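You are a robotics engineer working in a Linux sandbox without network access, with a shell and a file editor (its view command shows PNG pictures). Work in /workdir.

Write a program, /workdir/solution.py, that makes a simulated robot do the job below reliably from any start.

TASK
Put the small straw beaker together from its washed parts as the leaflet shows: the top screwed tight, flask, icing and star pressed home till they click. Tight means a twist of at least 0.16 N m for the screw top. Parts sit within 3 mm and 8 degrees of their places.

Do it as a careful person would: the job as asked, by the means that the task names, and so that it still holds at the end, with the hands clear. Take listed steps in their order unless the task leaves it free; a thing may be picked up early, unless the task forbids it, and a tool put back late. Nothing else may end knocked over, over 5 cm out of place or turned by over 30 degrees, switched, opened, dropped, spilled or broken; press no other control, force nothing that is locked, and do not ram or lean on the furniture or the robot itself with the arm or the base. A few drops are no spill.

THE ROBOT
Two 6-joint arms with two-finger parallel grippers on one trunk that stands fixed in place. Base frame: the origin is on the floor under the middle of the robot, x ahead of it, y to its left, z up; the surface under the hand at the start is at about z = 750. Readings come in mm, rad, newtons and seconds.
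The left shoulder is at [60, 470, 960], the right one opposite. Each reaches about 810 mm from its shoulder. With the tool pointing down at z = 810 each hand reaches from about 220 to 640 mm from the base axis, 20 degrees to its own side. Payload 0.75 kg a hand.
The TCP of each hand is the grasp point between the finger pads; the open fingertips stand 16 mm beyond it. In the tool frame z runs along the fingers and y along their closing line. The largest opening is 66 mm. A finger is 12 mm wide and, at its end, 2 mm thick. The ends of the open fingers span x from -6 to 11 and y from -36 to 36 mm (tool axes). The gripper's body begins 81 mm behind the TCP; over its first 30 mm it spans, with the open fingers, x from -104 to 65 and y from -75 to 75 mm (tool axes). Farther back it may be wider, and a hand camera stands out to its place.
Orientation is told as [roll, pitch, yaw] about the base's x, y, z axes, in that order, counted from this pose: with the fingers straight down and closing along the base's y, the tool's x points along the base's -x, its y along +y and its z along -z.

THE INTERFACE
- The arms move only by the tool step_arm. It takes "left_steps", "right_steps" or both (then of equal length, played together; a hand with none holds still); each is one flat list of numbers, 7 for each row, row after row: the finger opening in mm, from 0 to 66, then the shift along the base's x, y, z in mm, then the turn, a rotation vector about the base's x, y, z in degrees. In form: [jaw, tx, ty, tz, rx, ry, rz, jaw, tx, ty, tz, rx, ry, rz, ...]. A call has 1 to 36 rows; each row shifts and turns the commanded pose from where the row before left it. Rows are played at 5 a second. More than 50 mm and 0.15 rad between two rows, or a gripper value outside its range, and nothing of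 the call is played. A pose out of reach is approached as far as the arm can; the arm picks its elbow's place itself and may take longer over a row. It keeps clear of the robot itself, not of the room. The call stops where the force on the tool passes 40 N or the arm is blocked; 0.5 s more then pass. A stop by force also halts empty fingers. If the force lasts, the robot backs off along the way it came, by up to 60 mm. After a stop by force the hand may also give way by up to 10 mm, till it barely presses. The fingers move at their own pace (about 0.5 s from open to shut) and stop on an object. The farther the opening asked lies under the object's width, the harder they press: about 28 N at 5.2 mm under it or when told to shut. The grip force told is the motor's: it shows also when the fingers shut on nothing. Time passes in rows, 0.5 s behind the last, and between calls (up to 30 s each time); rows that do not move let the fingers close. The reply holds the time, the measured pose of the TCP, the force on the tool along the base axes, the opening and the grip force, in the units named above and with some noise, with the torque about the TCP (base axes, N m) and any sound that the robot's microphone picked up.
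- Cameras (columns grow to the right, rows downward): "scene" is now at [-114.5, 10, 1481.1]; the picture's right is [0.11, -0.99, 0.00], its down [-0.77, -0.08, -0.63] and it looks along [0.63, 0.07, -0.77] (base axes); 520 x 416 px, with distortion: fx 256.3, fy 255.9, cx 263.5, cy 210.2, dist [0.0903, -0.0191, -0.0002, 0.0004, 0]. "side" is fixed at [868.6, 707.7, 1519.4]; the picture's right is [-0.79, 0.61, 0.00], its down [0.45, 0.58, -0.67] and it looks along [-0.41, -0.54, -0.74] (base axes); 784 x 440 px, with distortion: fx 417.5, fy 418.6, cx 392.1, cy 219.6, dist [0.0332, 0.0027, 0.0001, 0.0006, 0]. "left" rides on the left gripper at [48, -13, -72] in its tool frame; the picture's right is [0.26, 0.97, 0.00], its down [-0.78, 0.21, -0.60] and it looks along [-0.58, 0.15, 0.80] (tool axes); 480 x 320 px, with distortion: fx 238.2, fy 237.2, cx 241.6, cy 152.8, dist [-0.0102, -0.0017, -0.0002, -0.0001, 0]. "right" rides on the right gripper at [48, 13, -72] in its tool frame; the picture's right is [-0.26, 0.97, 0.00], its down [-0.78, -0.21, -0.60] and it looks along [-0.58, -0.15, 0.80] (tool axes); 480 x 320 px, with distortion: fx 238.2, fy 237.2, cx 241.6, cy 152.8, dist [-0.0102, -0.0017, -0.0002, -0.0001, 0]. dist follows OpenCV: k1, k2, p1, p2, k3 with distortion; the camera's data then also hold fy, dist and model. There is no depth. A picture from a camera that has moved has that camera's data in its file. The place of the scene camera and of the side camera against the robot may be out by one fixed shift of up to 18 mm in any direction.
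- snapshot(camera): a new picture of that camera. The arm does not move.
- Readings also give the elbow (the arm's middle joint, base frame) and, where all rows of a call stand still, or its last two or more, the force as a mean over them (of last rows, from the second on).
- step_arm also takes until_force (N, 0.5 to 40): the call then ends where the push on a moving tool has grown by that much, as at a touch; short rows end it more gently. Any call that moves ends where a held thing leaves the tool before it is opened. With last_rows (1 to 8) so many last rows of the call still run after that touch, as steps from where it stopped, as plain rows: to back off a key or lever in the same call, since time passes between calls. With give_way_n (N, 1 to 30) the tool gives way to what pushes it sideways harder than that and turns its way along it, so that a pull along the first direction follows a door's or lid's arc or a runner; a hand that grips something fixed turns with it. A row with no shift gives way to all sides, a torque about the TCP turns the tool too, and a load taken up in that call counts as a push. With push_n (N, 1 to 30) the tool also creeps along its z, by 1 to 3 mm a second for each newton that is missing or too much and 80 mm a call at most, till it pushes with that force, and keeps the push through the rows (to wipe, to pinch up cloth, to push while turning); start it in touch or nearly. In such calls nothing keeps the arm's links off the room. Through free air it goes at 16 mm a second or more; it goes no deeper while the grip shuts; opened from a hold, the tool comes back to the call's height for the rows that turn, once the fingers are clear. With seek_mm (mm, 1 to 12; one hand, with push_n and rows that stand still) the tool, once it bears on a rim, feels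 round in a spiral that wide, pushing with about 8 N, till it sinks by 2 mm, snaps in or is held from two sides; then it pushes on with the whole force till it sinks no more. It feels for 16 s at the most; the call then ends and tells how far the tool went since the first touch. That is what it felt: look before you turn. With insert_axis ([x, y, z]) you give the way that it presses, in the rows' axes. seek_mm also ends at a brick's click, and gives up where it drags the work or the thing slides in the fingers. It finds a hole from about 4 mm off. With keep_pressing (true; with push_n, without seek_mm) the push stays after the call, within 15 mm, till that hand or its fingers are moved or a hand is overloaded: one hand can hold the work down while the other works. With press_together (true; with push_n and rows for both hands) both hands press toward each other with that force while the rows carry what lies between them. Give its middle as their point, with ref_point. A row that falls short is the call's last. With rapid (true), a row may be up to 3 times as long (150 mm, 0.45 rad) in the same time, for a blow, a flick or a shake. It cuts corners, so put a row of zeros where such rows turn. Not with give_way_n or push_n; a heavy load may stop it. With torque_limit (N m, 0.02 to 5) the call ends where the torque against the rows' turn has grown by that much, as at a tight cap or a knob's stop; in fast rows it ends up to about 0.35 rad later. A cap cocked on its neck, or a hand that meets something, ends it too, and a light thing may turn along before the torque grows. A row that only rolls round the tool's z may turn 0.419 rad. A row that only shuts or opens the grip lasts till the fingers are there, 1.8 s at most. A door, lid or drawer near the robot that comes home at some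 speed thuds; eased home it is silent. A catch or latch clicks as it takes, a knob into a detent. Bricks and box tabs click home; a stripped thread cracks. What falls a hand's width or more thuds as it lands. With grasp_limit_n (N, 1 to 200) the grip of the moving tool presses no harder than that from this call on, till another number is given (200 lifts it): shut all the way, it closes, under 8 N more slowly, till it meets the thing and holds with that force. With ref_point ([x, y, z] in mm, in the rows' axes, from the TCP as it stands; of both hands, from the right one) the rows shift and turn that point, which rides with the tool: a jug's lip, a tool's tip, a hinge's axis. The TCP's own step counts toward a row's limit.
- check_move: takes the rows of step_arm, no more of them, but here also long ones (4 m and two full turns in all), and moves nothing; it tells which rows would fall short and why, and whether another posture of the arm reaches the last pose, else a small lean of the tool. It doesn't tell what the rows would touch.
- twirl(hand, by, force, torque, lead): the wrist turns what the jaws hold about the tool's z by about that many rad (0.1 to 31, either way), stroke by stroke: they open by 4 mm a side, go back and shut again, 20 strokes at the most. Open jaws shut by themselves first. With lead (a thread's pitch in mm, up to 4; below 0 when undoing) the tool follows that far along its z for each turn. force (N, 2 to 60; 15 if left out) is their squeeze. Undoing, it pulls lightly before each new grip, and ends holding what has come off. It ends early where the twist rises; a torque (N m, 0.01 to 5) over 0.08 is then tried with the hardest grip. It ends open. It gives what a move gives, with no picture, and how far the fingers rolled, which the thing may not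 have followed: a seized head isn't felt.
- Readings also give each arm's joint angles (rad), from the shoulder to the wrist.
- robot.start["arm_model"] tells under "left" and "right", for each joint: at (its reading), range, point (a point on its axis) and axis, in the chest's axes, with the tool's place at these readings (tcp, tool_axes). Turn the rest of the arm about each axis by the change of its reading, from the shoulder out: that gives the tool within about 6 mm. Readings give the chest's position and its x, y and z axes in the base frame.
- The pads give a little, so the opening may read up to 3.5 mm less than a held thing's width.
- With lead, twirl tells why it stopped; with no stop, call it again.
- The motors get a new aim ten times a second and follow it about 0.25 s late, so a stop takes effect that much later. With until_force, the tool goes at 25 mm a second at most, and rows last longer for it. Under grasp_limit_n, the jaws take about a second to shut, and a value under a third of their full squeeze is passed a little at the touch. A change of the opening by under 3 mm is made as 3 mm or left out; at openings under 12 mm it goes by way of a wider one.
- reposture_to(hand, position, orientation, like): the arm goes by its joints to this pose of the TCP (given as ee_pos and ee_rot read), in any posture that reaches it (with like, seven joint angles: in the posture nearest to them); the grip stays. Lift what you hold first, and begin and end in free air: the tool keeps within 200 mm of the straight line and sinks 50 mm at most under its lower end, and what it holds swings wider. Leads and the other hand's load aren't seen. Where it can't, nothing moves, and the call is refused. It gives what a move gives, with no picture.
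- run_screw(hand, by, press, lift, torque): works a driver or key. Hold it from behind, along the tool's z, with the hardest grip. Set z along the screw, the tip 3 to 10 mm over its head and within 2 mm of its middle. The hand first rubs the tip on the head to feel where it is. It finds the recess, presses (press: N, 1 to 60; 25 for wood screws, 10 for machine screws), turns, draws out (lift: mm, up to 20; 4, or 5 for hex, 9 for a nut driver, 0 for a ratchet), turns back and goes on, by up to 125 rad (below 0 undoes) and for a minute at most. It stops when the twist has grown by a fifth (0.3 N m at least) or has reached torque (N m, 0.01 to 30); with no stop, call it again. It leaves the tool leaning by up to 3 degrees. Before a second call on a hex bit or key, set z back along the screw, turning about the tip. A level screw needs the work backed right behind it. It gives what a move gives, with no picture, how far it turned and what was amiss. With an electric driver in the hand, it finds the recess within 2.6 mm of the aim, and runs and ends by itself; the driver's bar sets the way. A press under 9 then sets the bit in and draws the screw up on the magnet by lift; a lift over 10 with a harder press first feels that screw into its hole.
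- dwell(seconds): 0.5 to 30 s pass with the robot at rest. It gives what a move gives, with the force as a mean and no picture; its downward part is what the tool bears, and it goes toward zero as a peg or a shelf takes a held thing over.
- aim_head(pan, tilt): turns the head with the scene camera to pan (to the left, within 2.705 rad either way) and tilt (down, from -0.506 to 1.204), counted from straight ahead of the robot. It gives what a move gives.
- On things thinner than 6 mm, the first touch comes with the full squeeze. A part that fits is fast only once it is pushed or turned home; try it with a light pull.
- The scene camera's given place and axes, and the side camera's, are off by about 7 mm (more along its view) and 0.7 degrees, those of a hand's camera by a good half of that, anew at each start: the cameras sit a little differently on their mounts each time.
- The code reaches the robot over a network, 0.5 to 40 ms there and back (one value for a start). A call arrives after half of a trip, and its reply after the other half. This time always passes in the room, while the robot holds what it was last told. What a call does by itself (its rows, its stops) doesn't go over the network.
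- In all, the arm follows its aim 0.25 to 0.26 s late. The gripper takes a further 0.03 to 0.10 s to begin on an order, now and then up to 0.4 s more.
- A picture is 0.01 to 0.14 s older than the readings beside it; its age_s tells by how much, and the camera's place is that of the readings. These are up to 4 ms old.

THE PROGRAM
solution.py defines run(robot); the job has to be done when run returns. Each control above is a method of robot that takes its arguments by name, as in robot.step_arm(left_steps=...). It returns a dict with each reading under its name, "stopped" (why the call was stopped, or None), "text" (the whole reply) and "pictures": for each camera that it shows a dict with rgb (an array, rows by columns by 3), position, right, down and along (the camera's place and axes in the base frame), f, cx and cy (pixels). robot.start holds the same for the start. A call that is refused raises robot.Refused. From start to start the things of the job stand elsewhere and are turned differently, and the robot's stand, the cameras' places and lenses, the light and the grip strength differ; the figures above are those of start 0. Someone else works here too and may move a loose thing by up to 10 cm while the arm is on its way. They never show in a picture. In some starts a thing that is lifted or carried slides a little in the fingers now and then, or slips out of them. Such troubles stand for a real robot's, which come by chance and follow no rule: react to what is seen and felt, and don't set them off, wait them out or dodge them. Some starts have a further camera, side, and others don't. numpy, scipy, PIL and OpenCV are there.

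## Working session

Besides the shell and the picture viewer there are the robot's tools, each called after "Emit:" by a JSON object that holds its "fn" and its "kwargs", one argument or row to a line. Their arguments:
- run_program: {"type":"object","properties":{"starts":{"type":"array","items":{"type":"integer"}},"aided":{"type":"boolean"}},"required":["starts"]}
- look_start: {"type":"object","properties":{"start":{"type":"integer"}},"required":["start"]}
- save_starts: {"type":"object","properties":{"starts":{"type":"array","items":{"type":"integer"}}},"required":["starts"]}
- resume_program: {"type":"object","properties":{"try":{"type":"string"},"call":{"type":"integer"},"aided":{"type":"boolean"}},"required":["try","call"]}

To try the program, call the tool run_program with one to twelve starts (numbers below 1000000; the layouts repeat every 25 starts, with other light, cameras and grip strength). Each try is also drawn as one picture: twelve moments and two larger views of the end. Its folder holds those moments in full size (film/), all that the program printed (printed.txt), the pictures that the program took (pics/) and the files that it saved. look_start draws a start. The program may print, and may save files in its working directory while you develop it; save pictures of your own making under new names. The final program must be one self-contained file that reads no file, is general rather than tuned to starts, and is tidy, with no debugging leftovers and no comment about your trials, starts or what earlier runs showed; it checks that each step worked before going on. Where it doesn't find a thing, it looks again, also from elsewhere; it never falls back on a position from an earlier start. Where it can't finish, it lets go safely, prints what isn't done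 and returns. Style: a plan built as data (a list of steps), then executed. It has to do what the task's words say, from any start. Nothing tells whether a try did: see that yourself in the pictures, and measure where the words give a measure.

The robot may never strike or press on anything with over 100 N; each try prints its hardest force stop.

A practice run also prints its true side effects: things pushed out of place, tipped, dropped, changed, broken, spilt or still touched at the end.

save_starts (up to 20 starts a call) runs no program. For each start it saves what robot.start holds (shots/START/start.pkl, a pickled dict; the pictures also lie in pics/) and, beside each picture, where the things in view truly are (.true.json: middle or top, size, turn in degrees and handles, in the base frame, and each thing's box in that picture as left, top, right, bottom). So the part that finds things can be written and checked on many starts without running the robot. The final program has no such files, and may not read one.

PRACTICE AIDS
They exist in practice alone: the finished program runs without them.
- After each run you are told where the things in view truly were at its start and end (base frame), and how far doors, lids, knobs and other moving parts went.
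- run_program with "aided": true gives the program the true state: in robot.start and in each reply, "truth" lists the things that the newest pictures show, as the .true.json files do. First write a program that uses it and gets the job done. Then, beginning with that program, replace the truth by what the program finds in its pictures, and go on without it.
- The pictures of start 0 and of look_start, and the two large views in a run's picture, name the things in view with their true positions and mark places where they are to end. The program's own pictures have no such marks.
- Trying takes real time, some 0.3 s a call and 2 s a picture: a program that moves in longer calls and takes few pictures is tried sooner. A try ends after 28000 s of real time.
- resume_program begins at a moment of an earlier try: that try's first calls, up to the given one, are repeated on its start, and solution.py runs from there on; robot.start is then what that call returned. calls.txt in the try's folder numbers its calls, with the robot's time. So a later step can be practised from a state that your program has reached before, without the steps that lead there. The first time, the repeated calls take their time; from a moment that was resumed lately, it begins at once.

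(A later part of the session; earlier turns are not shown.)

```bash
cd /workdir && cat src/d_find.py
```

```text
# ---------------------------------------------------------------- finding things

WHOLE_TABLE = ((200, -560), (860, 800))
UNSETTLED = (15, 15, 5, 12 * DEG, 12 * DEG, 15 * DEG)
RACKED = (3, 3, 0.5, DEG, DEG, 3 * DEG)
LANDMARKS = ("band", "top", "icing", "sieve", "seal")


def background(level, hidden):
    """The level round each pixel: a wide median that hidden pixels do not sway."""
    small = cv2.resize(level, None, fx=0.25, fy=0.25, interpolation=cv2.INTER_AREA)
    low, span = small.min(), np.ptp(small) + 1e-3
    steps = np.where(hidden[::4, ::4], np.indices(small.shape).sum(0) % 2, (small - low) / span) * 255
    return cv2.resize(cv2.medianBlur(steps.astype(np.uint8), 41) * (span / 255) + low, level.shape[::-1])


class Evidence:
    """How much each pixel of a view looks like a part, where nothing known is in the picture."""

    def __init__(self, view, part, known=()):
        self.view, self.camera = view, view.camera()
        hidden = cv2.dilate(view.mask(*view.hands, *known), np.ones((5, 5))) > 0
        if part.colour is None:
            level = cv2.GaussianBlur(part.stands_out(view.rgb), None, 1)
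            looks = np.clip((level - background(level, hidden)) / 0.35, 0, 1)
        else:
            looks = likeness(view.rgb, part)
        self.map = np.dstack([looks * ~hidden, ~hidden]).astype(np.float32)

    def at(self, points):
        """The likeness and the visibility of points, both weighted by how large they are seen."""
        seen = apply(inverse(self.camera), points).astype(np.float32)
        pixels = self.view.project(seen).astype(np.float32)
        size = (seen[..., 2:] > 30) * (300 / np.maximum(seen[..., 2:], 250)) ** 2
        return cv2.remap(self.map, pixels, None, cv2.INTER_LINEAR) * size


def middle_of(part):
    return part.sparse.mean(0)


def resting(part, tilt, yaw, floor):
    """The part's pose as it rests on a floor, with its middle over the origin."""
    rotation = turn(yaw * Z) @ turn(tilt * DEG * X)
    return frame([*-(rotation @ middle_of(part))[:2], floor - (part.mesh.vertices @ rotation[2]).min()], rotation)


def likely_spots(evidence, part, area, floor, count):
    """The points of the area over which the pictures show the most of the part's looks."""
    height = apply(resting(part, part.rests[0], 0, floor), [0, 0, part.rim[1]] if part.rim else middle_of(part))[2]
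    grid = np.stack(np.meshgrid(*(np.arange(low, high, 4.0) for low, high in zip(*area)), height), -1)[:, :, 0]
    total = sum(each.at(grid) for each in evidence)
    if part.rim:
        off = np.hypot(*np.mgrid[-14:15, -14:15]) * 4 - part.rim[0]
        narrow, wide = (np.exp(-(off / width) ** 2) for width in (4, 12))
        share = cv2.filter2D(total[..., 0] / (total[..., 1] + 0.15), -1, narrow / narrow.sum() - 0.9 * wide / wide.sum())
    else:
        total = cv2.GaussianBlur(total, None, part.mesh.radius / 9)
        share = total[..., 0] / (total[..., 1] + 0.15)
    peaks = (share >= cv2.dilate(share, np.ones((15, 15)))) & (share > 0.02)
    return grid[peaks][np.argsort(-share[peaks])[:count]] * [1, 1, 0]


def likely_poses(evidence, part, spot, floor, tilts):
    """For each way to lie, the poses near the spot that cover most of the part's looks, as (share, pose)."""
    points = part.sparse[np.random.default_rng(0).permutation(len(part.sparse))[:70]]
    steps = [0] if part.rim else np.linspace(-0.6, 0.6, 11) * part.mesh.radius
    shifts = spot + np.array([(x, y, 0) for x in steps for y in steps])
    evidence = [each for each in evidence if each.at(shifts[None] + floor * Z)[..., 1].any()]
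    found = []
    for tilt in tilts if evidence else ():
        period = 2 * np.pi if tilt % 180 else part.symmetry
        poses = [resting(part, tilt, yaw, floor) for yaw in np.arange(0, period + 0.01, 10 * DEG)]
        clouds = np.vstack([apply(pose, points) + shifts[:, None] for pose in poses])
        total = sum(each.at(clouds) for each in evidence).mean(1).reshape(len(poses), -1, 2)
        share = total[..., 0] / (total[..., 1] + 0.1)
        merit = share * np.sqrt(total[..., 1])
        best = merit.max(1).argmax()
        for k in {best, (best + 18) % 36 if period > np.pi else best}:
            found.append((share[k, merit[k].argmax()], shifted(poses[k], shifts[merit[k].argmax()])))
    return found


def floors_under(part, spot, board):
    """The heights that a part may rest at there, and how flat it may lie on them."""
    beyond = (np.abs(apply(inverse(board.pose), spot)[:2]) - BOARD_HALF).max() if board else np.inf
    if beyond > part.mesh.radius + 15:
        return [TABLE], [RESTING]
    return [TABLE] * bool(beyond > -25) + [TABLE + BOARD_THICKNESS] * bool(beyond < 25), [RESTING, UNSETTLED]


def fitted(views, body, others):
    """Fits the body from a rough guess; gives the share of its outline that is borne out."""
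    seeing = [view for view in views if view.shows(body)]
    return support(refine(seeing, [body], others, (14, 8, 4, 2), moving_views=False), body, doubt=20) if seeing else 0


def locate(views, part, things, area=WHOLE_TABLE):
    """Finds a part that lies loose, among the things known so far; None where nothing fits."""
    others = [body for body in things.values() if body.part is not part]
    masked = [body for body in others if part.colour is None or not (body.part.clear or body.part.name == "board")]
    evidence = [Evidence(view, part, masked) for view in views]
    tried = [(0.0, 0.0, None)]

    def attempt(share, pose, spread):
        body = Body(part, pose, spread)
        tried.append((fitted(views, body, others) - 0.06 * (spread is UNSETTLED), share, body))
        tried.sort(key=lambda entry: -entry[0])
        note(f"    guess {part.name} share {share:.2f} support {[e[0] for e in tried if e[2] is body][0]:.2f} at {body.centre.round()} axis {body.pose[:3, 2].round(2)}")  #dbg

    for spot in likely_spots(evidence, part, area, TABLE, 5):
        floors, spreads = floors_under(part, spot, things.get("board"))
        guesses = sorted((guess for floor in floors for guess in likely_poses(evidence, part, spot, floor, part.rests)),
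                         key=lambda guess: -guess[0])
        for share, pose in guesses[:5]:
            if share > max(0.1, 0.7 * guesses[0][0]):
                for spread in spreads:
                    attempt(share, pose, spread)
        if tried[0][0] > 0.6:
            return tried[0][2]
    random = np.random.default_rng(0)
    for _ in range(24):
        agreed, share, body = tried[0]
        if 0.2 < agreed < 0.6 and UNSETTLED in floors_under(part, body.centre, things.get("board"))[1]:
            jolted = body.anew(UNSETTLED)
            jolted.x[:6] = random.normal(size=6) * [3, 3, 3, 0.25, 0.25, 0.25]
            attempt(share, jolted.pose, UNSETTLED)
    agreed, share, body = tried[0]
    return body if agreed > (0.33 if part.colour and share > 0.3 else 0.48) else None


def sweep(terms, low, high):
    """The pose on the table, with x, y and yaw within bounds, that best suits the terms: (evidence, points, weights)."""
    random = np.random.default_rng(0)
    tries = random.uniform(low, high, (20000, 3))
    for spread in (20, 10, 4, 0):
        merit = 0
        for evidence, points, weights in terms:
            flat = (points[:, :2] @ [1, 1j]) * np.exp(1j * tries[:, 2:]) + tries[:, :2] @ [[1], [1j]]
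            placed = np.dstack([flat.real, flat.imag, 0 * flat.real + points[:, 2] + TABLE])
            total = sum(each.at(placed) for each in evidence)
            merit = merit + ((total[..., 0] - 0.2 * total[..., 1]) / (total[..., 1] + 0.2)) @ weights
        best = tries[np.argsort(-merit)[:40]]
        tries = np.repeat(best, 50, 0) + spread * random.normal(size=(2000, 3)) * [1, 1, 0.006]
    return frame([*best[0, :2], TABLE], turn(best[0, 2] * Z))


def locate_board(views):
    """The board, as a bright oblong with the colours of the racked parts in their places."""
    part = PARTS["board"]
    edge = np.array([(x, y) for x in (-1, -0.4, 0.4, 1) for y in (-1, 0, 1) if abs(x) == 1 or y])
    points = np.vstack([np.c_[edge * (BOARD_HALF + out), np.full(len(edge), height)] for out, height in ((-14, 8), (16, 0))])
    terms = [([Evidence(view, part) for view in views], points, np.repeat([1, -1], len(edge)))]
    for name in ON_BOARD:
        cloud = apply(ON_BOARD[name], PARTS[name].sparse)
        cloud = np.random.default_rng(0).permutation(cloud[cloud[:, 2] > 55 * (name == "straw")])[:8]
        terms.append(([Evidence(view, PARTS[name]) for view in views], cloud, np.ones(len(cloud))))
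    body = Body(part, sweep(terms, (*WHOLE_TABLE[0], -np.pi), (*WHOLE_TABLE[1], np.pi)))
    agreed = fitted(views, body, [])
    note(f"    board {body.centre} {agreed:.2f}")  #dbg
    return body if agreed > 0.35 else None


def locate_racked(views, name, things):
    """A part in its own place on the board; None if it is not there."""
    body = Body(PARTS[name], things["board"].pose @ ON_BOARD[name], RACKED)
    return body if fitted(views, body, [other for other in things.values() if other.part is not body.part]) > 0.3 else None


def locate_leaflet(views, things):
    """The leaflet, as the pose that has the most brightness on its sheet and the least next to it."""
    part = PARTS["leaflet"]
    across, up = np.array([(x, s) for x in (-235, -190, -60, 60, 190, 235) for s in (-25, 20, 150, 280)]).T
    points = np.c_[across, np.where(up > 0, 0.485, 1) * up, np.maximum(0.875 * up, 0)]
    terms = [([Evidence(view, part, things.values()) for view in views], points, np.where((np.abs(across) < 210) & (up > 0), 1, -1))]
    body = Body(part, sweep(terms, (400, -400, -2.4), (850, 700, -0.7)))
    agreed = fitted(views, body, list(things.values()))
    note(f"    leaflet {body.centre} {agreed:.2f}")  #dbg
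    return body if agreed > 0.3 else None


def rough_calibration(views):
    """Finds the round, coloured parts in each view alone and brings the arms to agree on where they stand."""
    matches, bodies = [], []
    for part in (PARTS[name] for name in LANDMARKS):
        floor = TABLE + ON_BOARD.get(part.name, np.eye(4))[2, 3]
        sightings = []
        for view in views:
            evidence = [Evidence(view, part)]
            for spot in likely_spots(evidence, part, WHOLE_TABLE, floor, 2):
                for _, pose in likely_poses(evidence, part, spot, floor, [0]):
                    body = Body(part, pose, (20, 20, 8, 3 * DEG, 3 * DEG, 1e-3))
                    found = refine([view], [body], [], (10, 5, 2), moving_views=False)
                    if support(found, body, doubt=12) > 0.45:
                        sightings.append((pose[:3, 3] * [1, 1, 0], found[0]))
        if sightings:
            groups = [{id(m.view): (spot, m) for spot, m in sightings[::-1] if np.linalg.norm(spot - middle) < 55}.values()
                      for middle, _ in sightings]
            spots, group = zip(*max(groups, key=lambda group: sum(m.agreed().sum() for _, m in group)))
            bodies.append(Body(part, shifted(resting(part, 0, 0, floor), np.mean(spots, 0)), (30, 30, *RESTING[2:5], 1e-3)))
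            matches += [replace(m, body=bodies[-1]) for m in group]
            note(f"  landmark {part.name} {len(group)} of {len(sightings)} {[views.index(m.view) for m in group]}")  #dbg
    matches += [match(view, finger, [], 3) for view in views for finger in view.fingers]
    for tolerance in (30, 10, 4, 1.5):
        adjust(matches, [*views[0].calibrations.values(), *bodies], tolerance)
    calibrate(views, bodies, (10, 5, 3))


def calibrate(views, bodies, reaches, others=()):
    """Fits the arms' calibrations and the bodies to all views together."""
    for reach in reaches:
        matches = [match(view, body, [*bodies, *others], reach) for view in views for body in bodies if view.shows(body)]
        matches += [match(view, finger, [], 3) for view in views for finger in view.fingers]
        adjust(matches, [*views[0].calibrations.values(), *bodies, *views], max(reach / 3, 0.5))
    return matches


def find_things(views):
    """Everything that the views show on the table; calibrates the arms on the way."""
    rough_calibration(views)
    things = {}

    def add(name, body):
        if body:
            things[name] = body

    add("board", locate_board(views))
    add("leaflet", locate_leaflet(views, things))
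    for name in ON_BOARD if "board" in things else ():
        add(name, locate_racked(views, name, things))
    for names in (("band", "top", "icing", "sieve"), ("collar", "star", "flask", "boot", *ON_BOARD)):
        for name in names:
            add(name, things.get(name) or locate(views, PARTS[name], things))
        bodies = [body for name, body in things.items() if name != "leaflet"]
        matches = calibrate(views, bodies, (6, 3, 2), [body for body in things.values() if body not in bodies])
    note("survey " + " ".join(f"{name} {support(matches, body):.2f}" for name, body in things.items()))  #dbg
    return things
```

```bash
cd /workdir && cat src/e_motion.py
```

```text
# ---------------------------------------------------------------- moving the arms

JOINT_STIFFNESS = np.array([60, 350, 300, 15, 55, 15]) * 1000.0
JOINT_PLAY = np.array([7, 20, 12, 4, 2, 8]) / 1000.0
LINK_RADIUS = 45.0
PLATFORM_EDGE, PLATFORM_TOP = 186.0, 837.0
PARKED = {hand: joints_for(hand, frame((270, 440 * SIDE[hand], 1020), tool_rotation(-0.3 * SIDE[hand], 0.2))) for hand in HANDS}


class Setback(Exception):
    """Something did not go as planned; the step is taken again from a fresh look."""


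class Slip(Setback):
    """What the fingers held has left them."""

    def __init__(self, message, arm):
        super().__init__(message)
        self.arm = arm


def strain(joints):
    """How awkward a posture is: next to a limit, stretched out, or with the wrist nearly straight."""
    if joints is None:
        return np.inf
    slack = np.minimum(joints - JOINT_LOW, JOINT_HIGH - joints)
    slack[1], slack[2], slack[4] = min(slack[1], joints[1] + 0.9), min(slack[2], joints[2] - 0.4), min(slack[4], joints[4] - 0.1)
    if slack.min() < 0.1:
        return np.inf
    return 0.03 * (slack ** -2.0).sum() + 0.15 * joints[3] ** 2 + 0.03 * joints[5] ** 2


def sag(joints):
    """How far the arm's weight bends its joints."""
    return np.array([0, 0.015, 0.01, 0, 0, 0])


def way_in(tool):
    """The direction in which a hand comes to its grasp: along its own axis, but steeper if that leans little."""
    return unit(tool[:3, 2] * [1, 1, 1.6])


def backed_off(tool, distance):
    return shifted(tool, -distance * way_in(tool))


def finger_distance(points, opening):
    """About how far points in the tool's frame are from the fingers."""
    x, y, z = points.T
    back, side = FINGER_TIP - z, np.abs(y) - opening / 2
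    beyond = np.array([np.maximum(-back, back - 98),
                       np.maximum(-side, np.maximum(0.92 * (side - 1.8 - 0.44 * back), side - 28)),
                       np.maximum(np.maximum(0.94 * (-2.5 - 0.36 * back - x), 0.97 * (x - 9 - 0.24 * back)), np.abs(x) - 29)])
    return np.linalg.norm(np.maximum(beyond, 0), axis=0) + np.minimum(beyond.max(0), 0)


def box_distance(points):
    beyond = np.abs(points[:, None] - HAND_BOXES.mean(1)) - np.diff(HAND_BOXES, axis=1)[:, 0] / 2
    return (np.linalg.norm(np.maximum(beyond, 0), axis=2) + np.minimum(beyond.max(2), 0)).min(1)


def link_distance(points, start, end):
    along = np.clip((points - start) @ (end - start) / ((end - start) @ (end - start)), 0, 1)
    return np.linalg.norm(points - start - along[:, None] * (end - start), axis=1) - LINK_RADIUS


def hand_corners(opening):
    tips = [(x, y * (opening / 2 + 1.8), FINGER_TIP) for x in (-2.5, 9) for y in (-1, 1)]
    knuckles = [(x, y * (opening / 2 + 28), -44) for x in (-29, 29) for y in (-1, 1)]
    return np.vstack([tips, knuckles, HAND_PIECES[0].mesh.vertices])


def headroom(points):
    """How high the lowest of the points is over the table or the robot's platform."""
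    over_platform = np.maximum(points[:, 2] - PLATFORM_TOP, points[:, 0] - PLATFORM_EDGE)
    return min(points[:, 2].min() - TABLE, over_platform.min())


class Room:
    """Points of everything that an arm has to keep clear of."""
    CELL, FAR = 24.0, 40.0

    def __init__(self, clouds):
        self.points = np.vstack([*clouds, (0, 0, -1000)])
        cells, self.cell_of = np.unique(np.round(self.points / self.CELL), axis=0, return_inverse=True)
        self.cells, self.tree = cells * self.CELL, cKDTree(self.points)

    def gap(self, arm, joints, opening, load=None):
        """The least distance of the hand, the forearm and a load in the tool's frame from the points."""
        tool, elbow, wrist = arm.links(joints)

        def distance(points):
            local = apply(inverse(tool), points)
            bulky = np.minimum(box_distance(local), link_distance(points, elbow, wrist))
            return np.minimum(finger_distance(local, opening), bulky - np.clip(0.65 * bulky, 0, 6))

        rough = distance(self.cells)
        near = self.points[(rough < min(rough.min() + self.CELL, self.FAR) + self.CELL)[self.cell_of.ravel()]]
        gap = min(distance(near).min(initial=self.FAR), headroom(apply(tool, hand_corners(opening))))
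        if load is not None:
            carried = apply(tool, load)
            gap = min(gap, headroom(carried), self.tree.query(carried, distance_upper_bound=self.FAR)[0].min())
        return gap

    def hides(self, eye, point, spare):
        """Whether something stands between the eye and the last stretch before the point."""
        ray = point + np.arange(spare, np.linalg.norm(eye - point), 6)[:, None] * unit(eye - point)
        return self.tree.query(ray, distance_upper_bound=10)[0].min(initial=10) < 10 or headroom(ray) < 25


class Arm:
    """One arm: its calibration, what it was last told, and what it holds."""

    def __init__(self, rig, hand):
        self.rig, self.hand = rig, hand
        self.calibration = Calibration(hand)
        self.aim, self.slack, self.jaw = self.joints, np.zeros(6), OPEN
        self.held = self.hold = None
        self.steadying = False

    @property
    def posture(self):
        reading, hand = self.rig.reading, self.hand
        rotation = Rotation.from_euler("xyz", reading[f"{hand}_ee_rot"]).as_matrix() @ TOOL_DOWN
        return Posture(frame(reading[f"{hand}_ee_pos"], rotation), np.delete(reading[f"{hand}_joint angles"], 2),
                       reading[f"{hand}_width"])

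    @property
    def joints(self):
        posture = self.posture
        exact = joints_for(self.hand, posture.pose)
        return exact if exact is not None and np.abs(exact - posture.joints).max() < 0.03 else posture.joints

    @property
    def pose(self):
        return self.calibration.tool(self.posture)

    @property
    def force(self):
        return np.array(self.rig.reading[f"{self.hand}_ft_force"])

    @property
    def held_pose(self):
        return self.pose @ self.held.pose

    @property
    def load(self):
        return None if self.held is None else apply(self.held.pose, self.held.part.sparse)

    def links(self, joints):
        tool, elbow, wrist = forward(self.hand, joints + self.calibration.zeros())
        base = self.calibration.base()
        return base @ tool, apply(base, elbow), apply(base, wrist)

    def solve(self, pose):
        joints = joints_for(self.hand, inverse(self.calibration.base()) @ pose)
        return None if joints is None else joints - self.calibration.zeros()

    def cloud(self, joints=None):
        """Points of the hand, its load and the forearm, as the other arm has to respect them."""
        tool, elbow, wrist = self.links(self.joints if joints is None else joints)
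        pieces = [HAND_PIECES[side].sparse + side * self.posture.width / 2 * Y for side in (-1, 0, 1)]
        pieces += [] if self.held is None else [self.load]
        girth = LINK_RADIUS * np.vstack([np.eye(3), -np.eye(3)])
        return np.vstack([apply(tool, np.vstack(pieces)), *(np.linspace(elbow, wrist, 12) + out for out in girth)])

    def follow(self, postures, pace=40.0, rest=0, **options):
        """Moves by the joints through the postures, at most pace mm a row."""
        poses = [forward(self.hand, self.aim)[0]]
        for start, end in zip([self.aim, *postures], postures):
            probes = [forward(self.hand, joints)[0] for joints in np.linspace(start, end, 9)]
            need = max(max(np.linalg.norm(b[:3, 3] - a[:3, 3]) / pace,
                           np.linalg.norm(rotvec_of(b[:3, :3] @ a[:3, :3].T)) / 0.14) for a, b in zip(probes, probes[1:]))
            count = int(max(8 * need, np.abs(end - start).max() / 0.16)) + 1
            poses += [forward(self.hand, joints)[0] for joints in np.linspace(start, end, count + 1)[1:]]
            self.aim, self.slack = end, np.clip(self.slack + end - start, -JOINT_PLAY / 2, JOINT_PLAY / 2)
        poses += poses[-1:] * rest
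        rows = [[self.jaw, *(b - a)[:3, 3], *rotvec_of(b[:3, :3] @ a[:3, :3].T) / DEG] for a, b in zip(poses, poses[1:])]
        for first in range(0, len(rows), 36):
            steps = {f"{self.hand}_steps": np.ravel(rows[first:first + 36]).tolist()}
            reply = self.rig.call("step_arm", **steps, **options)
            if reply["stopped"]:
                self.aim = self.joints
                message = f"the {self.hand} arm was stopped: {reply['stopped']}"
                raise Slip(message, self) if "left the tool" in message else Setback(message)

    def settle(self):
        """Tells the arm outright the pose that it stands in, so that later rows count from a known one."""
        joints = self.joints
        pose = forward(self.hand, joints - sag(joints))[0]
        self.rig.call("reposture_to", hand=self.hand, position=pose[:3, 3].tolist(), like=np.insert(joints, 2, 0).tolist(),
                      orientation=Rotation.from_matrix(pose[:3, :3] @ TOOL_DOWN).as_euler("xyz").tolist())
        self.aim = joints - sag(joints)

    def set_jaw(self, opening, squeeze=200):
        self.jaw = float(opening)
        self.follow([], rest=3, grasp_limit_n=squeeze)

    def nudge(self, point, shift, twist=np.zeros(3), push=np.zeros(3)):
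        """Shifts the aim, turns it about a point of the tool and adds a push there, taking up the joints' play."""
        aim = self.links(self.aim)[0]
        rotation = turn(twist) @ aim[:3, :3]
        joints = self.solve(frame(apply(aim, point) + shift - rotation @ point, rotation))
        if joints is None or np.abs(joints - self.aim).max() > 0.6:
            raise Setback(f"the {self.hand} arm is at the end of its reach")
        levers = [apply(self.links(self.aim + 1e-4 * joint)[0], point) - apply(aim, point) for joint in np.eye(6)]
        change = joints - self.aim + 1e4 * np.dot(levers, push) / JOINT_STIFFNESS
        play = (np.sign(change) * JOINT_PLAY / 2 - self.slack) * np.minimum(np.abs(change) / 0.002, 1)
        self.follow([self.aim + change + play], pace=20)

    def miss(self, goal, point, way):
        """How far the point still has to go along the way, how far it is off that line, and the turn to make."""
        pose = self.pose
        miss = apply(goal, point) - apply(pose, point)
        twist = rotvec_of(goal[:3, :3] @ pose[:3, :3].T)
        return miss @ way, miss - (miss @ way) * way, twist * (np.linalg.norm(twist) > 0.7 * DEG)

    def glide(self, goal, way, point=np.zeros(3), within=1.5, pace=20.0, feel=7.0):
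        """Steers a point of the tool along a line to the goal; gives the distance left if it met something."""
        free, stalled = -self.force @ way + 8, False
        for _ in range(45):
            ahead, aside, twist = self.miss(goal, point, way)
            off = np.linalg.norm(aside)
            note(f"   glide ahead {ahead:.1f} off {np.round(aside, 1)} twist {np.linalg.norm(twist) / DEG:.1f} push {-self.force @ way:.1f}")  #dbg
            if ahead < 0.7 and off < within:
                break
            step = np.clip(0.7 * (ahead - 1), 1.0, pace)
            if stalled:
                self.nudge(point, step * way)
            else:
                step *= ahead >= 0.7 and off < within + 0.25 * ahead
                self.nudge(point, 0.7 * aside + step * way, 0.5 * twist)
            left, push = self.miss(goal, point, way)[0], -self.force @ way
            stalled = step > 0 and left > 0.7 and ahead - left < 0.3 * step
            if push > free + feel:
                self.nudge(point, -0.5 * step * way)
                note(f"   met at {left:.1f} push {push:.1f} free {free:.1f}")  #dbg
                return max(left, 0.1)
            if ahead - left > max(0.7 * step, 0.8):
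                free = min(push, free + 1)
        return 0.0

    def press(self, goal, point, force):
        """Pushes a point of the tool straight down, ever harder, till a click, a slip past the goal or that force."""
        start, added = self.force[2], 0
        while added < 2 * force and self.force[2] < min(start + force, 33) and not self.rig.clicks:
            ahead, aside, twist = self.miss(goal, point, -Z)
            if ahead < -5:
                break
            self.nudge(point, 0.5 * aside, 0.4 * twist, -3 * Z)
            added += 3
            note(f"   press {added} left {self.miss(goal, point, -Z)[0]:.1f} off {np.round(aside, 1)} force {self.force}")  #dbg
        self.nudge(point, np.zeros(3), push=np.clip(self.force[2] - start, 0, added) * Z)

    def back_away(self):
        """Draws the fingers out the way that they would come in."""
        tool = self.pose
        self.glide(backed_off(tool, 22), -way_in(tool), np.array([FINGER_MIDDLE, 0, FINGER_TIP]), within=4, pace=8, feel=20)
        joints = self.solve(backed_off(tool, 60))
        self.follow([self.raised(self.aim, 30) if strain(joints) == np.inf else joints - sag(joints)], pace=15, rest=1)

    def raised(self, joints, height):
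        """A posture with the tool higher, and nearer to the shoulder if need be."""
        pose = self.links(joints)[0]
        inward = unit((SHOULDER[self.hand] - pose[:3, 3]) * [1, 1, 0])
        for pull in (0, 0.3, 0.7):
            higher = self.solve(shifted(pose, height * (Z + pull * inward)))
            if strain(higher) < np.inf and np.abs(higher - joints).max() < 1.2:
                return higher
        return joints - height / 500 * np.eye(6)[1]

    def route(self, goal, room):
        """Postures that lead to the goal clear of the room, and well above the table between the ends."""
        ends, load, opening = [self.joints, goal], self.load, self.posture.width
        extent = hand_corners(opening) if load is None else np.vstack([hand_corners(opening), load])
        tools = [self.links(joints)[0] for joints in ends]
        gaps = np.array([room.gap(self, joints, opening, load) for joints in ends])
        heights = np.array([headroom(apply(tool, extent)) for tool in tools])

        def clear(start, end):
            count = int(np.abs(end - start) @ [30, 30, 25, 10, 12, 6]) + 2
            for share in np.random.default_rng(0).permutation(np.linspace(0, 1, count)):
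                joints = start + share * (end - start)
                tool = self.links(joints)[0]
                away = np.array([(tool - near)[:3, 3] for near in tools])
                floor = min(100, *(heights - 6 + 0.5 * np.linalg.norm(away[:, :2], axis=1)))
                margin = min(22, *(gaps - 3 + 0.12 * np.linalg.norm(away, axis=1)))
                if headroom(apply(tool, extent)) < floor or room.gap(self, joints, opening, load) < margin:
                    return False
            return True

        if clear(*ends):
            return [goal]
        random, trees = np.random.default_rng(0), [[[end]] for end in ends]
        for attempt in range(500):
            mine, theirs, scale = trees[attempt % 2], trees[1 - attempt % 2], min(attempt / 40, 1)
            path = mine[int(len(mine) * random.random() ** 2)]
            stop = self.raised(path[-1], random.uniform(40 - 40 * scale, 110))
            stop = stop + scale * (random.uniform(0, 0.5) * (PARKED[self.hand] - stop) * (random.random(6) < 0.6)
                                   + random.normal(size=6) * [0.08, 0.06, 0.1, 0.1, 0.1, 0.2])
            if strain(stop) < np.inf and clear(path[-1], stop):
                mine.append([*path, stop])
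                for rest in sorted(theirs, key=lambda rest: np.abs(rest[-1] - stop).sum())[:2]:
                    if clear(stop, rest[-1]):
                        return shortened([*path, stop, *rest[::-1]][::1 - attempt % 2 * 2], clear)
        return None


def shortened(path, clear):
    """The stops after the path's start, without those that can be passed by."""
    if len(path) == 1:
        return []
    farthest = next(k for k in range(len(path) - 1, 0, -1) if k == 1 or clear(path[0], path[k]))
    return [path[farthest], *shortened(path[farthest:], clear)]


class Rig:
    """The robot, its latest readings and what it has heard."""

    def __init__(self, robot):
        self.robot, self.reading, self.clicks = robot, robot.start, 0
        self.arms = {hand: Arm(self, hand) for hand in HANDS}
        for hand, arm in self.arms.items():
            view = self.view(hand, robot.start)
            arm.calibration.told_mount = inverse(arm.posture.pose) @ view.told
            calibrate_mount(view)

    def call(self, control, **arguments):
        try:
            self.reading = getattr(self.robot, control)(**arguments)
        except self.robot.Refused as refusal:
            for arm in self.arms.values():
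                arm.aim = arm.joints
            raise Setback(f"{control} was refused: {refusal}") from refusal
        self.listen(self.reading)
        log_reply(self.reading, self, arguments)  #dbg
        return self.reading

    def listen(self, reply):
        self.clicks += any(line.startswith("heard") and ("click" in line or "snap" in line) for line in reply["text"].splitlines())

    def view(self, hand, reply=None):
        reply = reply or self.robot.snapshot(camera=hand)
        self.listen(reply)
        log_view(self, hand, reply)  #dbg
        return View(hand, reply["pictures"][hand], {name: arm.posture for name, arm in self.arms.items()},
                    {name: arm.calibration for name, arm in self.arms.items()})
```

```bash
cd /workdir && cat src/f_grasp.py
```

```text
# ---------------------------------------------------------------- choosing grasps and viewpoints


@dataclass
class Hold:
    """A way to hold a part: its pose in the tool's frame."""
    grip: Grip
    pose: np.ndarray
    lean: float = 0.0
    spin: float = 0.0


@dataclass
class Move:
    """A grasp, and the pose that the part is to be set down in; stopovers are given if that is not yet its place."""
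    cost: float
    part: Part
    arm: Arm
    hold: Hold
    opening: float
    place: np.ndarray
    stopovers: list = None


def holds_of(grips):
    for grip in grips:
        for lean, spin in itertools.product(grip.leans, grip.spins):
            rotation = turn(grip.cant * DEG * Y) @ tool_rotation(spin * DEG, lean * DEG)
            contact = [grip.aside, 0, grip.height] + grip.closing * rotation[:, 1]
            tool = frame(contact - rotation @ grip.pad, rotation)
            yield Hold(grip, inverse(tool), lean, spin)


def best_opening(arm, joints, width, room, extras=(8, 14, 24)):
    """The opening round a part of that width that leaves the most room, and that room."""
    openings = sorted({min(OPEN, width + extra) for extra in extras}, reverse=True)
    gaps = [room.gap(arm, joints, opening) for opening in openings]
    best = int(np.argmax(np.round(gaps)))
    return openings[best], gaps[best]


def best_place(arm, part, hold, places, rise, room, margin=0.8):
    """The cost and the pose of the place that suits the hold best, coming down from rise above it."""
    options, across = [], heading(hold.pose[1, :2])
    for cost, place in places:
        lying = not part.symmetry and abs(place[2, 2]) < 0.99
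        for spin in (-across, np.pi - across) if lying else (0,):
            tool = place @ frame(rotation=turn(spin * Z)) @ inverse(hold.pose)
            low, high = arm.solve(tool), arm.solve(shifted(tool, (rise + 15) * Z))
            if max(strain(low), strain(high)) < np.inf and np.abs(high - low).max() < 1.0:
                options.append((cost + max(strain(low), strain(high)), tool @ hold.pose, low, high))
    load = apply(hold.pose, part.sparse)
    for cost, place, low, high in sorted(options, key=lambda option: option[0]):
        opening = hold.grip.width + (0 if hold.grip.closing else 4)
        if (min(room.gap(arm, joints, opening) for joints in (low, (low + high) / 2)) > margin
                and room.gap(arm, high, opening, load) > 6):
            return cost, place
    return np.inf, None


def placer(part, places, rise, others):
    """best_place for a given arm and hold, worked out once; holds that differ by a round part's spin count as one."""
    room, known = Room(others), {}

    def placing(arm, hold):
        key = (arm.hand, id(hold.grip), hold.lean, hold.spin * bool(part.symmetry))
        if key not in known:
            known[key] = best_place(arm, part, hold, places, rise, room)
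        return known[key]

    return placing


def best_grasp(arms, body, grips, others, placing=lambda arm, hold: (0, None), upright=1):
    """The best way to take hold of the body, counting in what placing it will cost; None if there is none.

    upright is how much it matters that the fingers lie along the part's axis.
    """
    options = []
    for hold in holds_of(grips):
        tool = body.pose @ inverse(hold.pose)
        if tool[2, 2] < 0.05 and abs(tool[2, 1]) < 0.55:
            for arm in arms:
                joints = arm.solve(tool)
                leaning = upright * ((hold.lean / 40) ** 2 + (hold.lean < 0) * 0.5) + (1 - upright) * 3 * (1 + tool[2, 2])
                options.append((hold.grip.cost + leaning + strain(joints) + 12 * tool[2, 1] ** 2, arm, hold, tool, joints))
    own = apply(body.pose, body.part.cloud)
    room, whole = Room(others), Room([*others, own])
    best = Move(np.inf, body.part, None, None, 0, None)
    for cost, arm, hold, tool, joints in sorted(options, key=lambda option: option[0]):
        if cost >= best.cost:
            break
        if strain(arm.solve(backed_off(tool, 60))) == np.inf or whole.gap(arm, joints, hold.grip.width + 6) < 0.3:
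            continue
        further, place = placing(arm, hold)
        if cost + further >= best.cost:
            continue
        opening, gap = best_opening(arm, joints, hold.grip.width, whole)
        above = [arm.solve(backed_off(tool, distance)) for distance in (12, 30, 60)]
        gap = min(gap, room.gap(arm, joints, hold.grip.width) + 1, *(whole.gap(arm, each, opening) for each in above))
        if gap >= 0.5 and cost + further + 4 / gap < best.cost:
            best = Move(cost + further + 4 / gap, body.part, arm, hold, opening, place)
    return best if best.arm else None


def vantages(arm, point, room, elevation, distances):
    """For each heading the best posture from which the arm's camera sees the point: (cost, heading, joints)."""
    camera, found = arm.calibration.mount()[:3, 3], []
    for yaw in np.arange(-180, 180, 15) * DEG:
        options = []
        for ray, slope, distance in itertools.product((18, 28, 38), (-8, 0, 10, 20), distances):
            rotation = tool_rotation(yaw, (90 - elevation - slope - ray) * DEG)
            eye = point - distance * rotation @ [-np.sin(ray * DEG), 0, np.cos(ray * DEG)]
            joints = arm.solve(frame(eye - rotation @ (camera * [1, 0, 1]), rotation))
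            options.append((strain(joints) + distance / 50 + (slope / 14) ** 2 + (ray == 18), joints, eye))
        for cost, joints, eye in sorted(options, key=lambda option: option[0]):
            if cost < np.inf and room.gap(arm, joints, OPEN) > 24 and not room.hides(eye, point, 48):
                found.append((cost, yaw, joints))
                break
    return found


def two_vantages(arm, point, room, elevation, distances):
    """Two postures that see the point from different sides, the nearer one first; none if it is hidden."""
    pairs = [(a[0] + b[0] + 3 / (np.sin(a[1] - b[1]) ** 2 + 0.01), a[2], b[2])
             for a, b in itertools.combinations_with_replacement(vantages(arm, point, room, elevation, distances), 2)]
    return sorted(min(pairs, key=lambda pair: pair[0], default=[])[1:], key=lambda joints: np.abs(joints - arm.joints).sum())
```

```bash
cd /workdir && sed -n 1,360p src/g_job.py
```

```text
# ---------------------------------------------------------------- the plan


@dataclass
class Step:
    """A part goes down onto another one, or onto the table.

    gate is its height over that one where the two meet, seat where it ends, slides how far over the
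    seat the fingers leave it. in_line parts point along the collar's handles.
    """
    part: str
    onto: str = None
    gate: float = 0.0
    seat: float = 0.0
    slides: float = 0.0
    finish: str = None
    in_line: bool = False


PLAN = [
    Step("boot"),
    Step("flask", "boot", gate=35.3, seat=5, finish="click"),
    Step("band", "flask", gate=108, seat=30.3, slides=70),
    Step("collar", "flask", gate=133, seat=109.5),
    Step("sieve", "flask", gate=134, seat=38.8),
    Step("seal", "sieve", gate=101, seat=97.6, slides=2.5, finish="square"),
    Step("top", "seal", gate=4.8, seat=-18.4, slides=6, finish="screw"),
    Step("straw", "top", gate=39, seat=-67.5),
    Step("loop", "top", gate=39, seat=27.4, in_line=True),
    Step("icing", "straw", gate=125, seat=100, finish="click"),
    Step("star", "straw", gate=139, seat=119, finish="click", in_line=True),
]
ATTEMPTS = 7


# ---------------------------------------------------------------- the table and what is on it

SURVEY = {  # x, y, z of the hand, and the heading and lean of its fingers in degrees
    "left": [(360, 140, 980, -60, 30), (240, 220, 1020, -20, 0), (470, 220, 980, 40, 30), (510, 300, 1020, 60, 0),
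             (510, 540, 1020, -60, 0), (240, 620, 1020, -20, 0)],
    "right": [(280, -60, 1020, 80, 0), (440, -140, 1020, -40, 0), (480, -140, 980, 40, 30), (510, -300, 1020, 60, 0),
              (240, -460, 980, 80, 30), (300, -360, 990, -10, 15)]}
STANDING = (6, 6, 1.0, 0.7 * DEG, 0.7 * DEG, 0.1 * DEG)
SEATED = (0.6, 0.6, 0.4, 0.2 * DEG, 0.2 * DEG, 4 * DEG)
FRESH = (3, 3, 4, 3 * DEG, 3 * DEG, 6 * DEG)
LESS_SURE = (7, 7, 7, 3, 3, 3)


def around(point, radius):
    return np.maximum(point[:2] - radius, WHOLE_TABLE[0]), np.minimum(point[:2] + radius, WHOLE_TABLE[1])


def steadied(body, before):
    """The body's pose; a round one is spun back about its axis to how it was taken to lie before."""
    pose = body.pose
    if body.part.symmetry:
        return pose
    return frame(pose[:3, 3], swing(before[:3, 2], pose[:3, 2]) @ before[:3, :3])


class Bench:
    """Knows where the things are, looks at them and gets the arms about between them."""

    def __init__(self, robot):
        self.rig = Rig(robot)
        self.arms = list(self.rig.arms.values())
        self.things, self.last_seen, self.built = {}, {}, {}
        self.rounds = itertools.count()

    def other(self, arm):
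        return self.rig.arms[OTHER[arm.hand]]

    def free_arms(self):
        return [arm for arm in self.arms if arm.held is None and not arm.steadying]

    def clouds(self, *without):
        return [apply(body.pose, body.part.cloud) for name, body in self.things.items() if name not in without]

    def lose(self, name):
        self.last_seen[name] = self.things.pop(name).pose

    def park(self, arm):
        self.travel(arm, PARKED[arm.hand])

    def make_way(self, arm, *goals):
        """Parks the other arm if it is near any of the arm's goals."""
        other = self.other(arm)
        room = Room([other.cloud()])
        if other in self.free_arms() and min(room.gap(arm, goal, OPEN, arm.load) for goal in goals) < 18:
            self.park(other)

    def travel(self, arm, goal):
        if strain(goal) == np.inf:
            raise Setback(f"the {arm.hand} arm cannot reach there")
        other, parking = self.other(arm), goal is PARKED[arm.hand]
        if not parking:
            self.make_way(arm, goal)
        path = arm.route(goal, Room([*self.clouds(), other.cloud()]))
        if path is None and other in self.free_arms() and not parking:
            self.park(other)
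            path = arm.route(goal, Room([*self.clouds(), other.cloud()]))
        if path is None:
            raise Setback(f"the {arm.hand} arm finds no free way")
        arm.follow([joints - sag(joints) for joints in path], pace=40 if arm.held is None else 30, rest=2)

    def look_round(self):
        """Views of the whole table; each further round takes them from somewhat different places."""
        varied = next(self.rounds)
        views, random = [], np.random.default_rng(varied)
        for arm in self.free_arms():
            arm.jaw = OPEN
            for station in SURVEY[arm.hand]:
                for attempt in range(30):
                    x, y, z, yaw, lean = station + random.normal(size=5) * [40, 40, 15, 35, 8] * (varied + attempt > 0)
                    joints = arm.solve(frame((x, y, z), tool_rotation(yaw * DEG, lean * DEG)))
                    if strain(joints) < np.inf and z > 960 and Room(self.clouds()).gap(arm, joints, OPEN) > 24:
                        self.travel(arm, joints)
                        views.append(self.rig.view(arm.hand))
                        break
        return views

    def look_at(self, arm, point, elevation, distances=(180, 220, 270, 330), keep_clear=()):
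        """Two views of a point, from different sides."""
        views, arm.jaw = [], OPEN
        if self.other(arm) in self.free_arms() and np.linalg.norm(self.other(arm).pose[:3, 3] - point) < 220:
            self.park(self.other(arm))
        room = Room([*self.clouds(), self.other(arm).cloud(), *keep_clear])
        for joints in two_vantages(arm, point, room, elevation, distances):
            self.travel(arm, joints)
            views.append(self.rig.view(arm.hand))
            views[-1].spread *= LESS_SURE
        return views

    def glance(self, arm):
        """A view from each hand as it stands; the given one's is the surer."""
        views = [self.rig.view(each.hand) for each in (arm, self.other(arm))]
        views[1].spread *= LESS_SURE
        return views

    def nearest_free_arm(self, point):
        return min(self.free_arms(), key=lambda arm: np.linalg.norm(SHOULDER[arm.hand] - point))

    def survey(self):
        """Looks over the whole table, finds the things and calibrates the arms on them."""
        for arm in self.arms:
            arm.settle()
        views = []
        for _ in range(3):
            views += self.look_round()
            self.things = find_things(views)
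            if len(self.things) == len(PARTS):
                break

    def identify(self, views, name, area):
        """Looks for a loose or racked part in the views, and notes where it is."""
        racked = name in ON_BOARD and "board" in self.things and locate_racked(views, name, self.things)
        body = racked or locate(views, PARTS[name], self.things, area)
        if body:
            self.things[name] = body
        return body

    def look_for(self, name):
        """Looks for a part round where it was last, and then all over the table; tells whether it was found."""
        views = []
        if name in self.last_seen:
            point = apply(self.last_seen[name], PARTS[name].mesh.centre) * [1, 1, 0] + (TABLE + 20) * Z
            views = self.look_at(self.nearest_free_arm(point), point, 60, (280, 330, 380))
            if views and self.identify(views, name, around(point, 190)):
                return True
        for _ in range(2):
            views += self.look_round()
            if self.identify(views, name, WHOLE_TABLE):
                return True
        return False

    def measure(self, views, bodies):
        matches = refine(views, bodies, [*self.things.values(), *(arm.held for arm in self.arms if arm.held)])
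        sketch(self, views, matches, bodies)  #dbg
        return matches

    def measure_beaker(self, views, *fresh):
        """Measures the beaker as a whole, with parts just put on it and whatever the hands hold.

        Gives the share of the outline that was borne out for the beaker, for its latest part and for each of the others.
        """
        before = self.things["boot"].pose
        boot = Body(PARTS["boot"], frame(before[:3, 3] * [1, 1, 0] + TABLE * Z), STANDING)
        stand = inverse(frame(before[:3, 3], swing(Z, before[:3, 2])))
        for name in fresh:
            self.things[name] = Body(PARTS[name], stand @ self.things[name].pose, FRESH, base=boot)
        for name, height in self.built.items():
            seat = frame(height * Z, turn(heading(self.things[name].pose[:, 0]) * Z))
            self.things[name] = Body(PARTS[name], seat, SEATED, base=boot)
        self.things["boot"] = boot
        for arm in self.arms:
            arm.held = arm.held and arm.held.anew(HELD)
        beaker = [self.things[name] for name in self.built]
        others = [*(arm.held for arm in self.arms if arm.held), *(self.things[name] for name in fresh)]
        matches = self.measure(views, [*others, *beaker])
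        return {"beaker": support(matches, *beaker or others),
                **{body.part.name: support(matches, body) for body in [*beaker[-1:], *others]}}

    def find_beaker(self):
        """Looks for the beaker round where it stood."""
        before = self.things["boot"].pose
        views = self.look_at(self.nearest_free_arm(before[:3, 3]), before[:3, 3] + 50 * Z, 35, (280, 330, 380))
        if self.measure_beaker(views)["beaker"] > 0.55:
            return
        loose = {name: body for name, body in self.things.items() if name not in self.built}
        boot = locate(views, PARTS["boot"], loose, around(before[:3, 3], 150))
        if boot is None:
            raise Setback("the beaker is not seen standing")
        tried = []
        for yaw in range(0, 360, 15) if "collar" in self.built else [0]:
            moved = frame(boot.pose[:3, 3], turn(yaw * DEG * Z)) @ frame(-before[:3, 3])
            beaker = {name: Body(PARTS[name], moved @ self.things[name].pose, LOOSE) for name in self.built}
            pointing = [body for body in beaker.values() if body.part.symmetry >= np.pi]
            matches = [match(view, body, list(beaker.values()), 6) for view in views for body in pointing]
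            tried.append((sum(m.weights.sum() for m in matches), beaker))
        self.things.update(max(tried, key=lambda entry: entry[0])[1])
        self.measure_beaker(views)

    def look_in_hand(self, arm):
        """Measures how the part sits in the fingers, where it may have swivelled, slid or given way."""
        view, held, pad = self.rig.view(arm.hand), arm.held, arm.hold.grip.pad
        squashes = {held.x[6], 0.08, 0.16, 0.24} if held.part.soft else {0}
        best = (-1, None)
        for swivel, slide in sorted(itertools.product(range(-36, 37, 12), (0, 5, -4)), key=lambda at: abs(at[0]) + 2 * abs(at[1])):
            moved = frame(pad + slide * Z, turn(swivel * DEG * Y)) @ frame(-pad) @ held.pose
            for squash in squashes:
                guess = Body(held.part, moved, HELD, arm.hand, squash)
                best = max(best, (support(refine([view], [guess], []), guess), guess), key=lambda pair: pair[0])
            if best[0] > 0.75:
                break
        arm.held = best[1].anew(HELD)
        if support(self.measure([view], [arm.held]), arm.held) < 0.3:
            arm.held = held
            if abs(arm.posture.width - arm.hold.grip.width) > 6 or arm.posture.width < 1:
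                raise Slip(f"the {held.part.name} is not in the fingers", arm)

    def free_spots(self, name, room, xs, ys):
        """Points on the table with their distances from other things, where that is more than room."""
        spots = np.array([(x, y, TABLE) for x in range(*xs, 10) for y in range(*ys, 10)])
        gaps = cKDTree(Room(self.clouds(name)).points[:, :2]).query(spots[:, :2])[0]
        return spots[gaps > room], gaps[gaps > room]

    def building_spots(self):
        """Free spots that both hands reach, best first, as (cost, point)."""
        spots, gaps = self.free_spots("boot", 46, (300, 460), (-160, 220))
        reaches = np.sort([np.linalg.norm((spots - SHOULDER[hand])[:, :2], axis=1) for hand in HANDS], axis=0)
        costs = (np.maximum(100 - gaps, 0) / 18) ** 2 + (np.maximum(reaches[1] - 530, 0) / 28) ** 2
        return [(costs[k], spots[k]) for k in np.argsort(costs) if reaches[0, k] < 550]

    def spare_poses(self, part):
        """The ways that a part can be laid down on a free spot to the left, in the middle or to the right."""
        spots, gaps = self.free_spots(part.name, part.mesh.radius + 15, (300, 560), (-300, 560))
        costs = [np.maximum(part.mesh.radius + 70 - gaps, 0) * 4 + np.linalg.norm(spots[:, :2] - (400, 280 * side), axis=1) / 2
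                 for side in (1, 0, -1)]
        return [shifted(resting(part, tilt, yaw * DEG, 0), spots[cost.argmin()])
                for cost in costs if len(cost) for tilt in part.rests for yaw in range(0, 360, 30)]


# ---------------------------------------------------------------- handling the parts

HOVER = 16.0
TWIRL_HEIGHT = 28.0
STEADYING = [Grip(height, 52, 12, 40) for height in (80, 86)]
AWKWARD = 14.0


class Job(Bench):
    """Carries out the steps of the plan."""

    def __init__(self, robot):
        super().__init__(robot)
        self.tight, self.presses, self.setback = False, 0, None

    def places(self, step):
        """The poses that the step's part may end in, with their costs, and how high it has to come in."""
        if step.onto is None:
            return [(cost, frame(spot, turn(yaw * DEG * Z))) for cost, spot in self.building_spots()[:3]
                    for yaw in range(0, 360, 20)], 40
        onto = self.things[step.onto].pose
        seat = apply(onto, step.gate * Z) + (step.seat + step.slides - step.gate) * Z
        peak = max(apply(self.things[name].pose, PARTS[name].mesh.vertices)[:, 2].max() for name in self.built)
        if step.part == "collar":
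            yaws = [(abs(off) / 8, (line + off) * DEG) for line in (0, 180) for off in (0, -15, 15, -30, 30)]
        elif step.in_line:
            yaws = [(0, heading(self.things["collar"].pose[:, 0]) + flip) for flip in (0, np.pi)]
        else:
            yaws = [(0, yaw * DEG) for yaw in range(0, 360, 10)]
        return [(cost, frame(seat, turn(yaw * Z))) for cost, yaw in yaws], peak - seat[2] + HOVER

    def stopovers(self, name, places=None, rise=0):
        """Poses on the table from which a part can be taken again, to one of the places if given, with what that costs."""
        part, others = PARTS[name], self.clouds(name)
        placing = placer(part, places, rise, others) if places else lambda arm, hold: (0, None)
        moves = [(best_grasp(self.arms, Body(part, pose), part.grips, others, placing), pose) for pose in self.spare_poses(part)]
        return [(move.cost, pose) for move, pose in moves if move]

    def shift(self, name, stopovers, *without):
        """The best grasp that takes a part to one of the stopovers, or None."""
        body, others = self.things[name], self.clouds(name, *without)
        grips = [*body.part.grips, *body.part.shifting]
        move = best_grasp(self.arms, body, grips, others, placer(body.part, stopovers, 30, others), upright=0)
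        return move and replace(move, stopovers=stopovers)

    def choose_move(self, step):
        """The grasp for the step's part: straight to its place or, failing a good one, to a better lie on the table.

        If there is neither, the grasp that takes a part out of its way.
        """
        body, others = self.things[step.part], self.clouds(step.part)
        places, rise = self.places(step)
        move = best_grasp(self.arms, body, body.part.grips, others, placer(body.part, places, rise, others))
        if move and move.cost < AWKWARD:
            return move
        stopovers = self.stopovers(step.part, places, rise)
        detour = self.shift(step.part, stopovers)
        if detour or move:
            return detour if move is None or detour and detour.cost < move.cost - 2 else move
        later = [later.part for later in PLAN[PLAN.index(step) + 1:] if later.part in self.things]
        for name in sorted(later, key=lambda name: np.linalg.norm(self.things[name].centre - body.centre))[:3]:
            if self.shift(step.part, stopovers, name):
                away = [(cost, pose) for cost, pose in self.stopovers(name) if np.linalg.norm(pose[:3, 3] - body.centre) > 220]
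                move = self.shift(name, away)
                if move:
                    return move
        self.lose(step.part)
        raise Setback(f"no hand can take the {step.part} to its place")

    def approach(self, step):
        """Brings a hand before the part to be taken next and measures it there; gives the move and the pose to shut in."""
        for _ in range(4):
            move = self.choose_move(step)
            arm, name = move.arm, move.part.name
            before = self.things[name].pose
            tool = before @ inverse(move.hold.pose)
            note(f"pick {name} {arm.hand} cost {move.cost:.1f} direct {not move.stopovers} lean {move.hold.lean} open {move.opening} tool z {tool[:3, 2].round(2)} q {np.degrees(arm.solve(tool)).round()}")  #dbg
            self.make_way(arm, arm.solve(tool))
            arm.jaw = OPEN
            self.travel(arm, arm.solve(backed_off(tool, 60)))
            views, seen = [self.rig.view(arm.hand)], self.things[name].anew(LOOSE)
            if support(self.measure(views, [seen]), seen) > 0.55:
                self.things[name] = seen
            else:
                self.lose(name)
                seen = self.identify(views, name, around(seen.centre, 130))
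            if seen:
                now = steadied(seen, before) @ inverse(move.hold.pose)
                if np.linalg.norm(now[:3, 3] - tool[:3, 3]) < 15 and np.linalg.norm(rotvec_of(now[:3, :3] @ tool[:3, :3].T)) < 0.25:
                    return move, now
            elif not self.look_for(name):
                break
        raise Setback(f"the {step.part} is not found where it was seen")

    def close_on(self, arm, tool, move):
        """Goes the last stretch to a grasp and shuts the fingers."""
```

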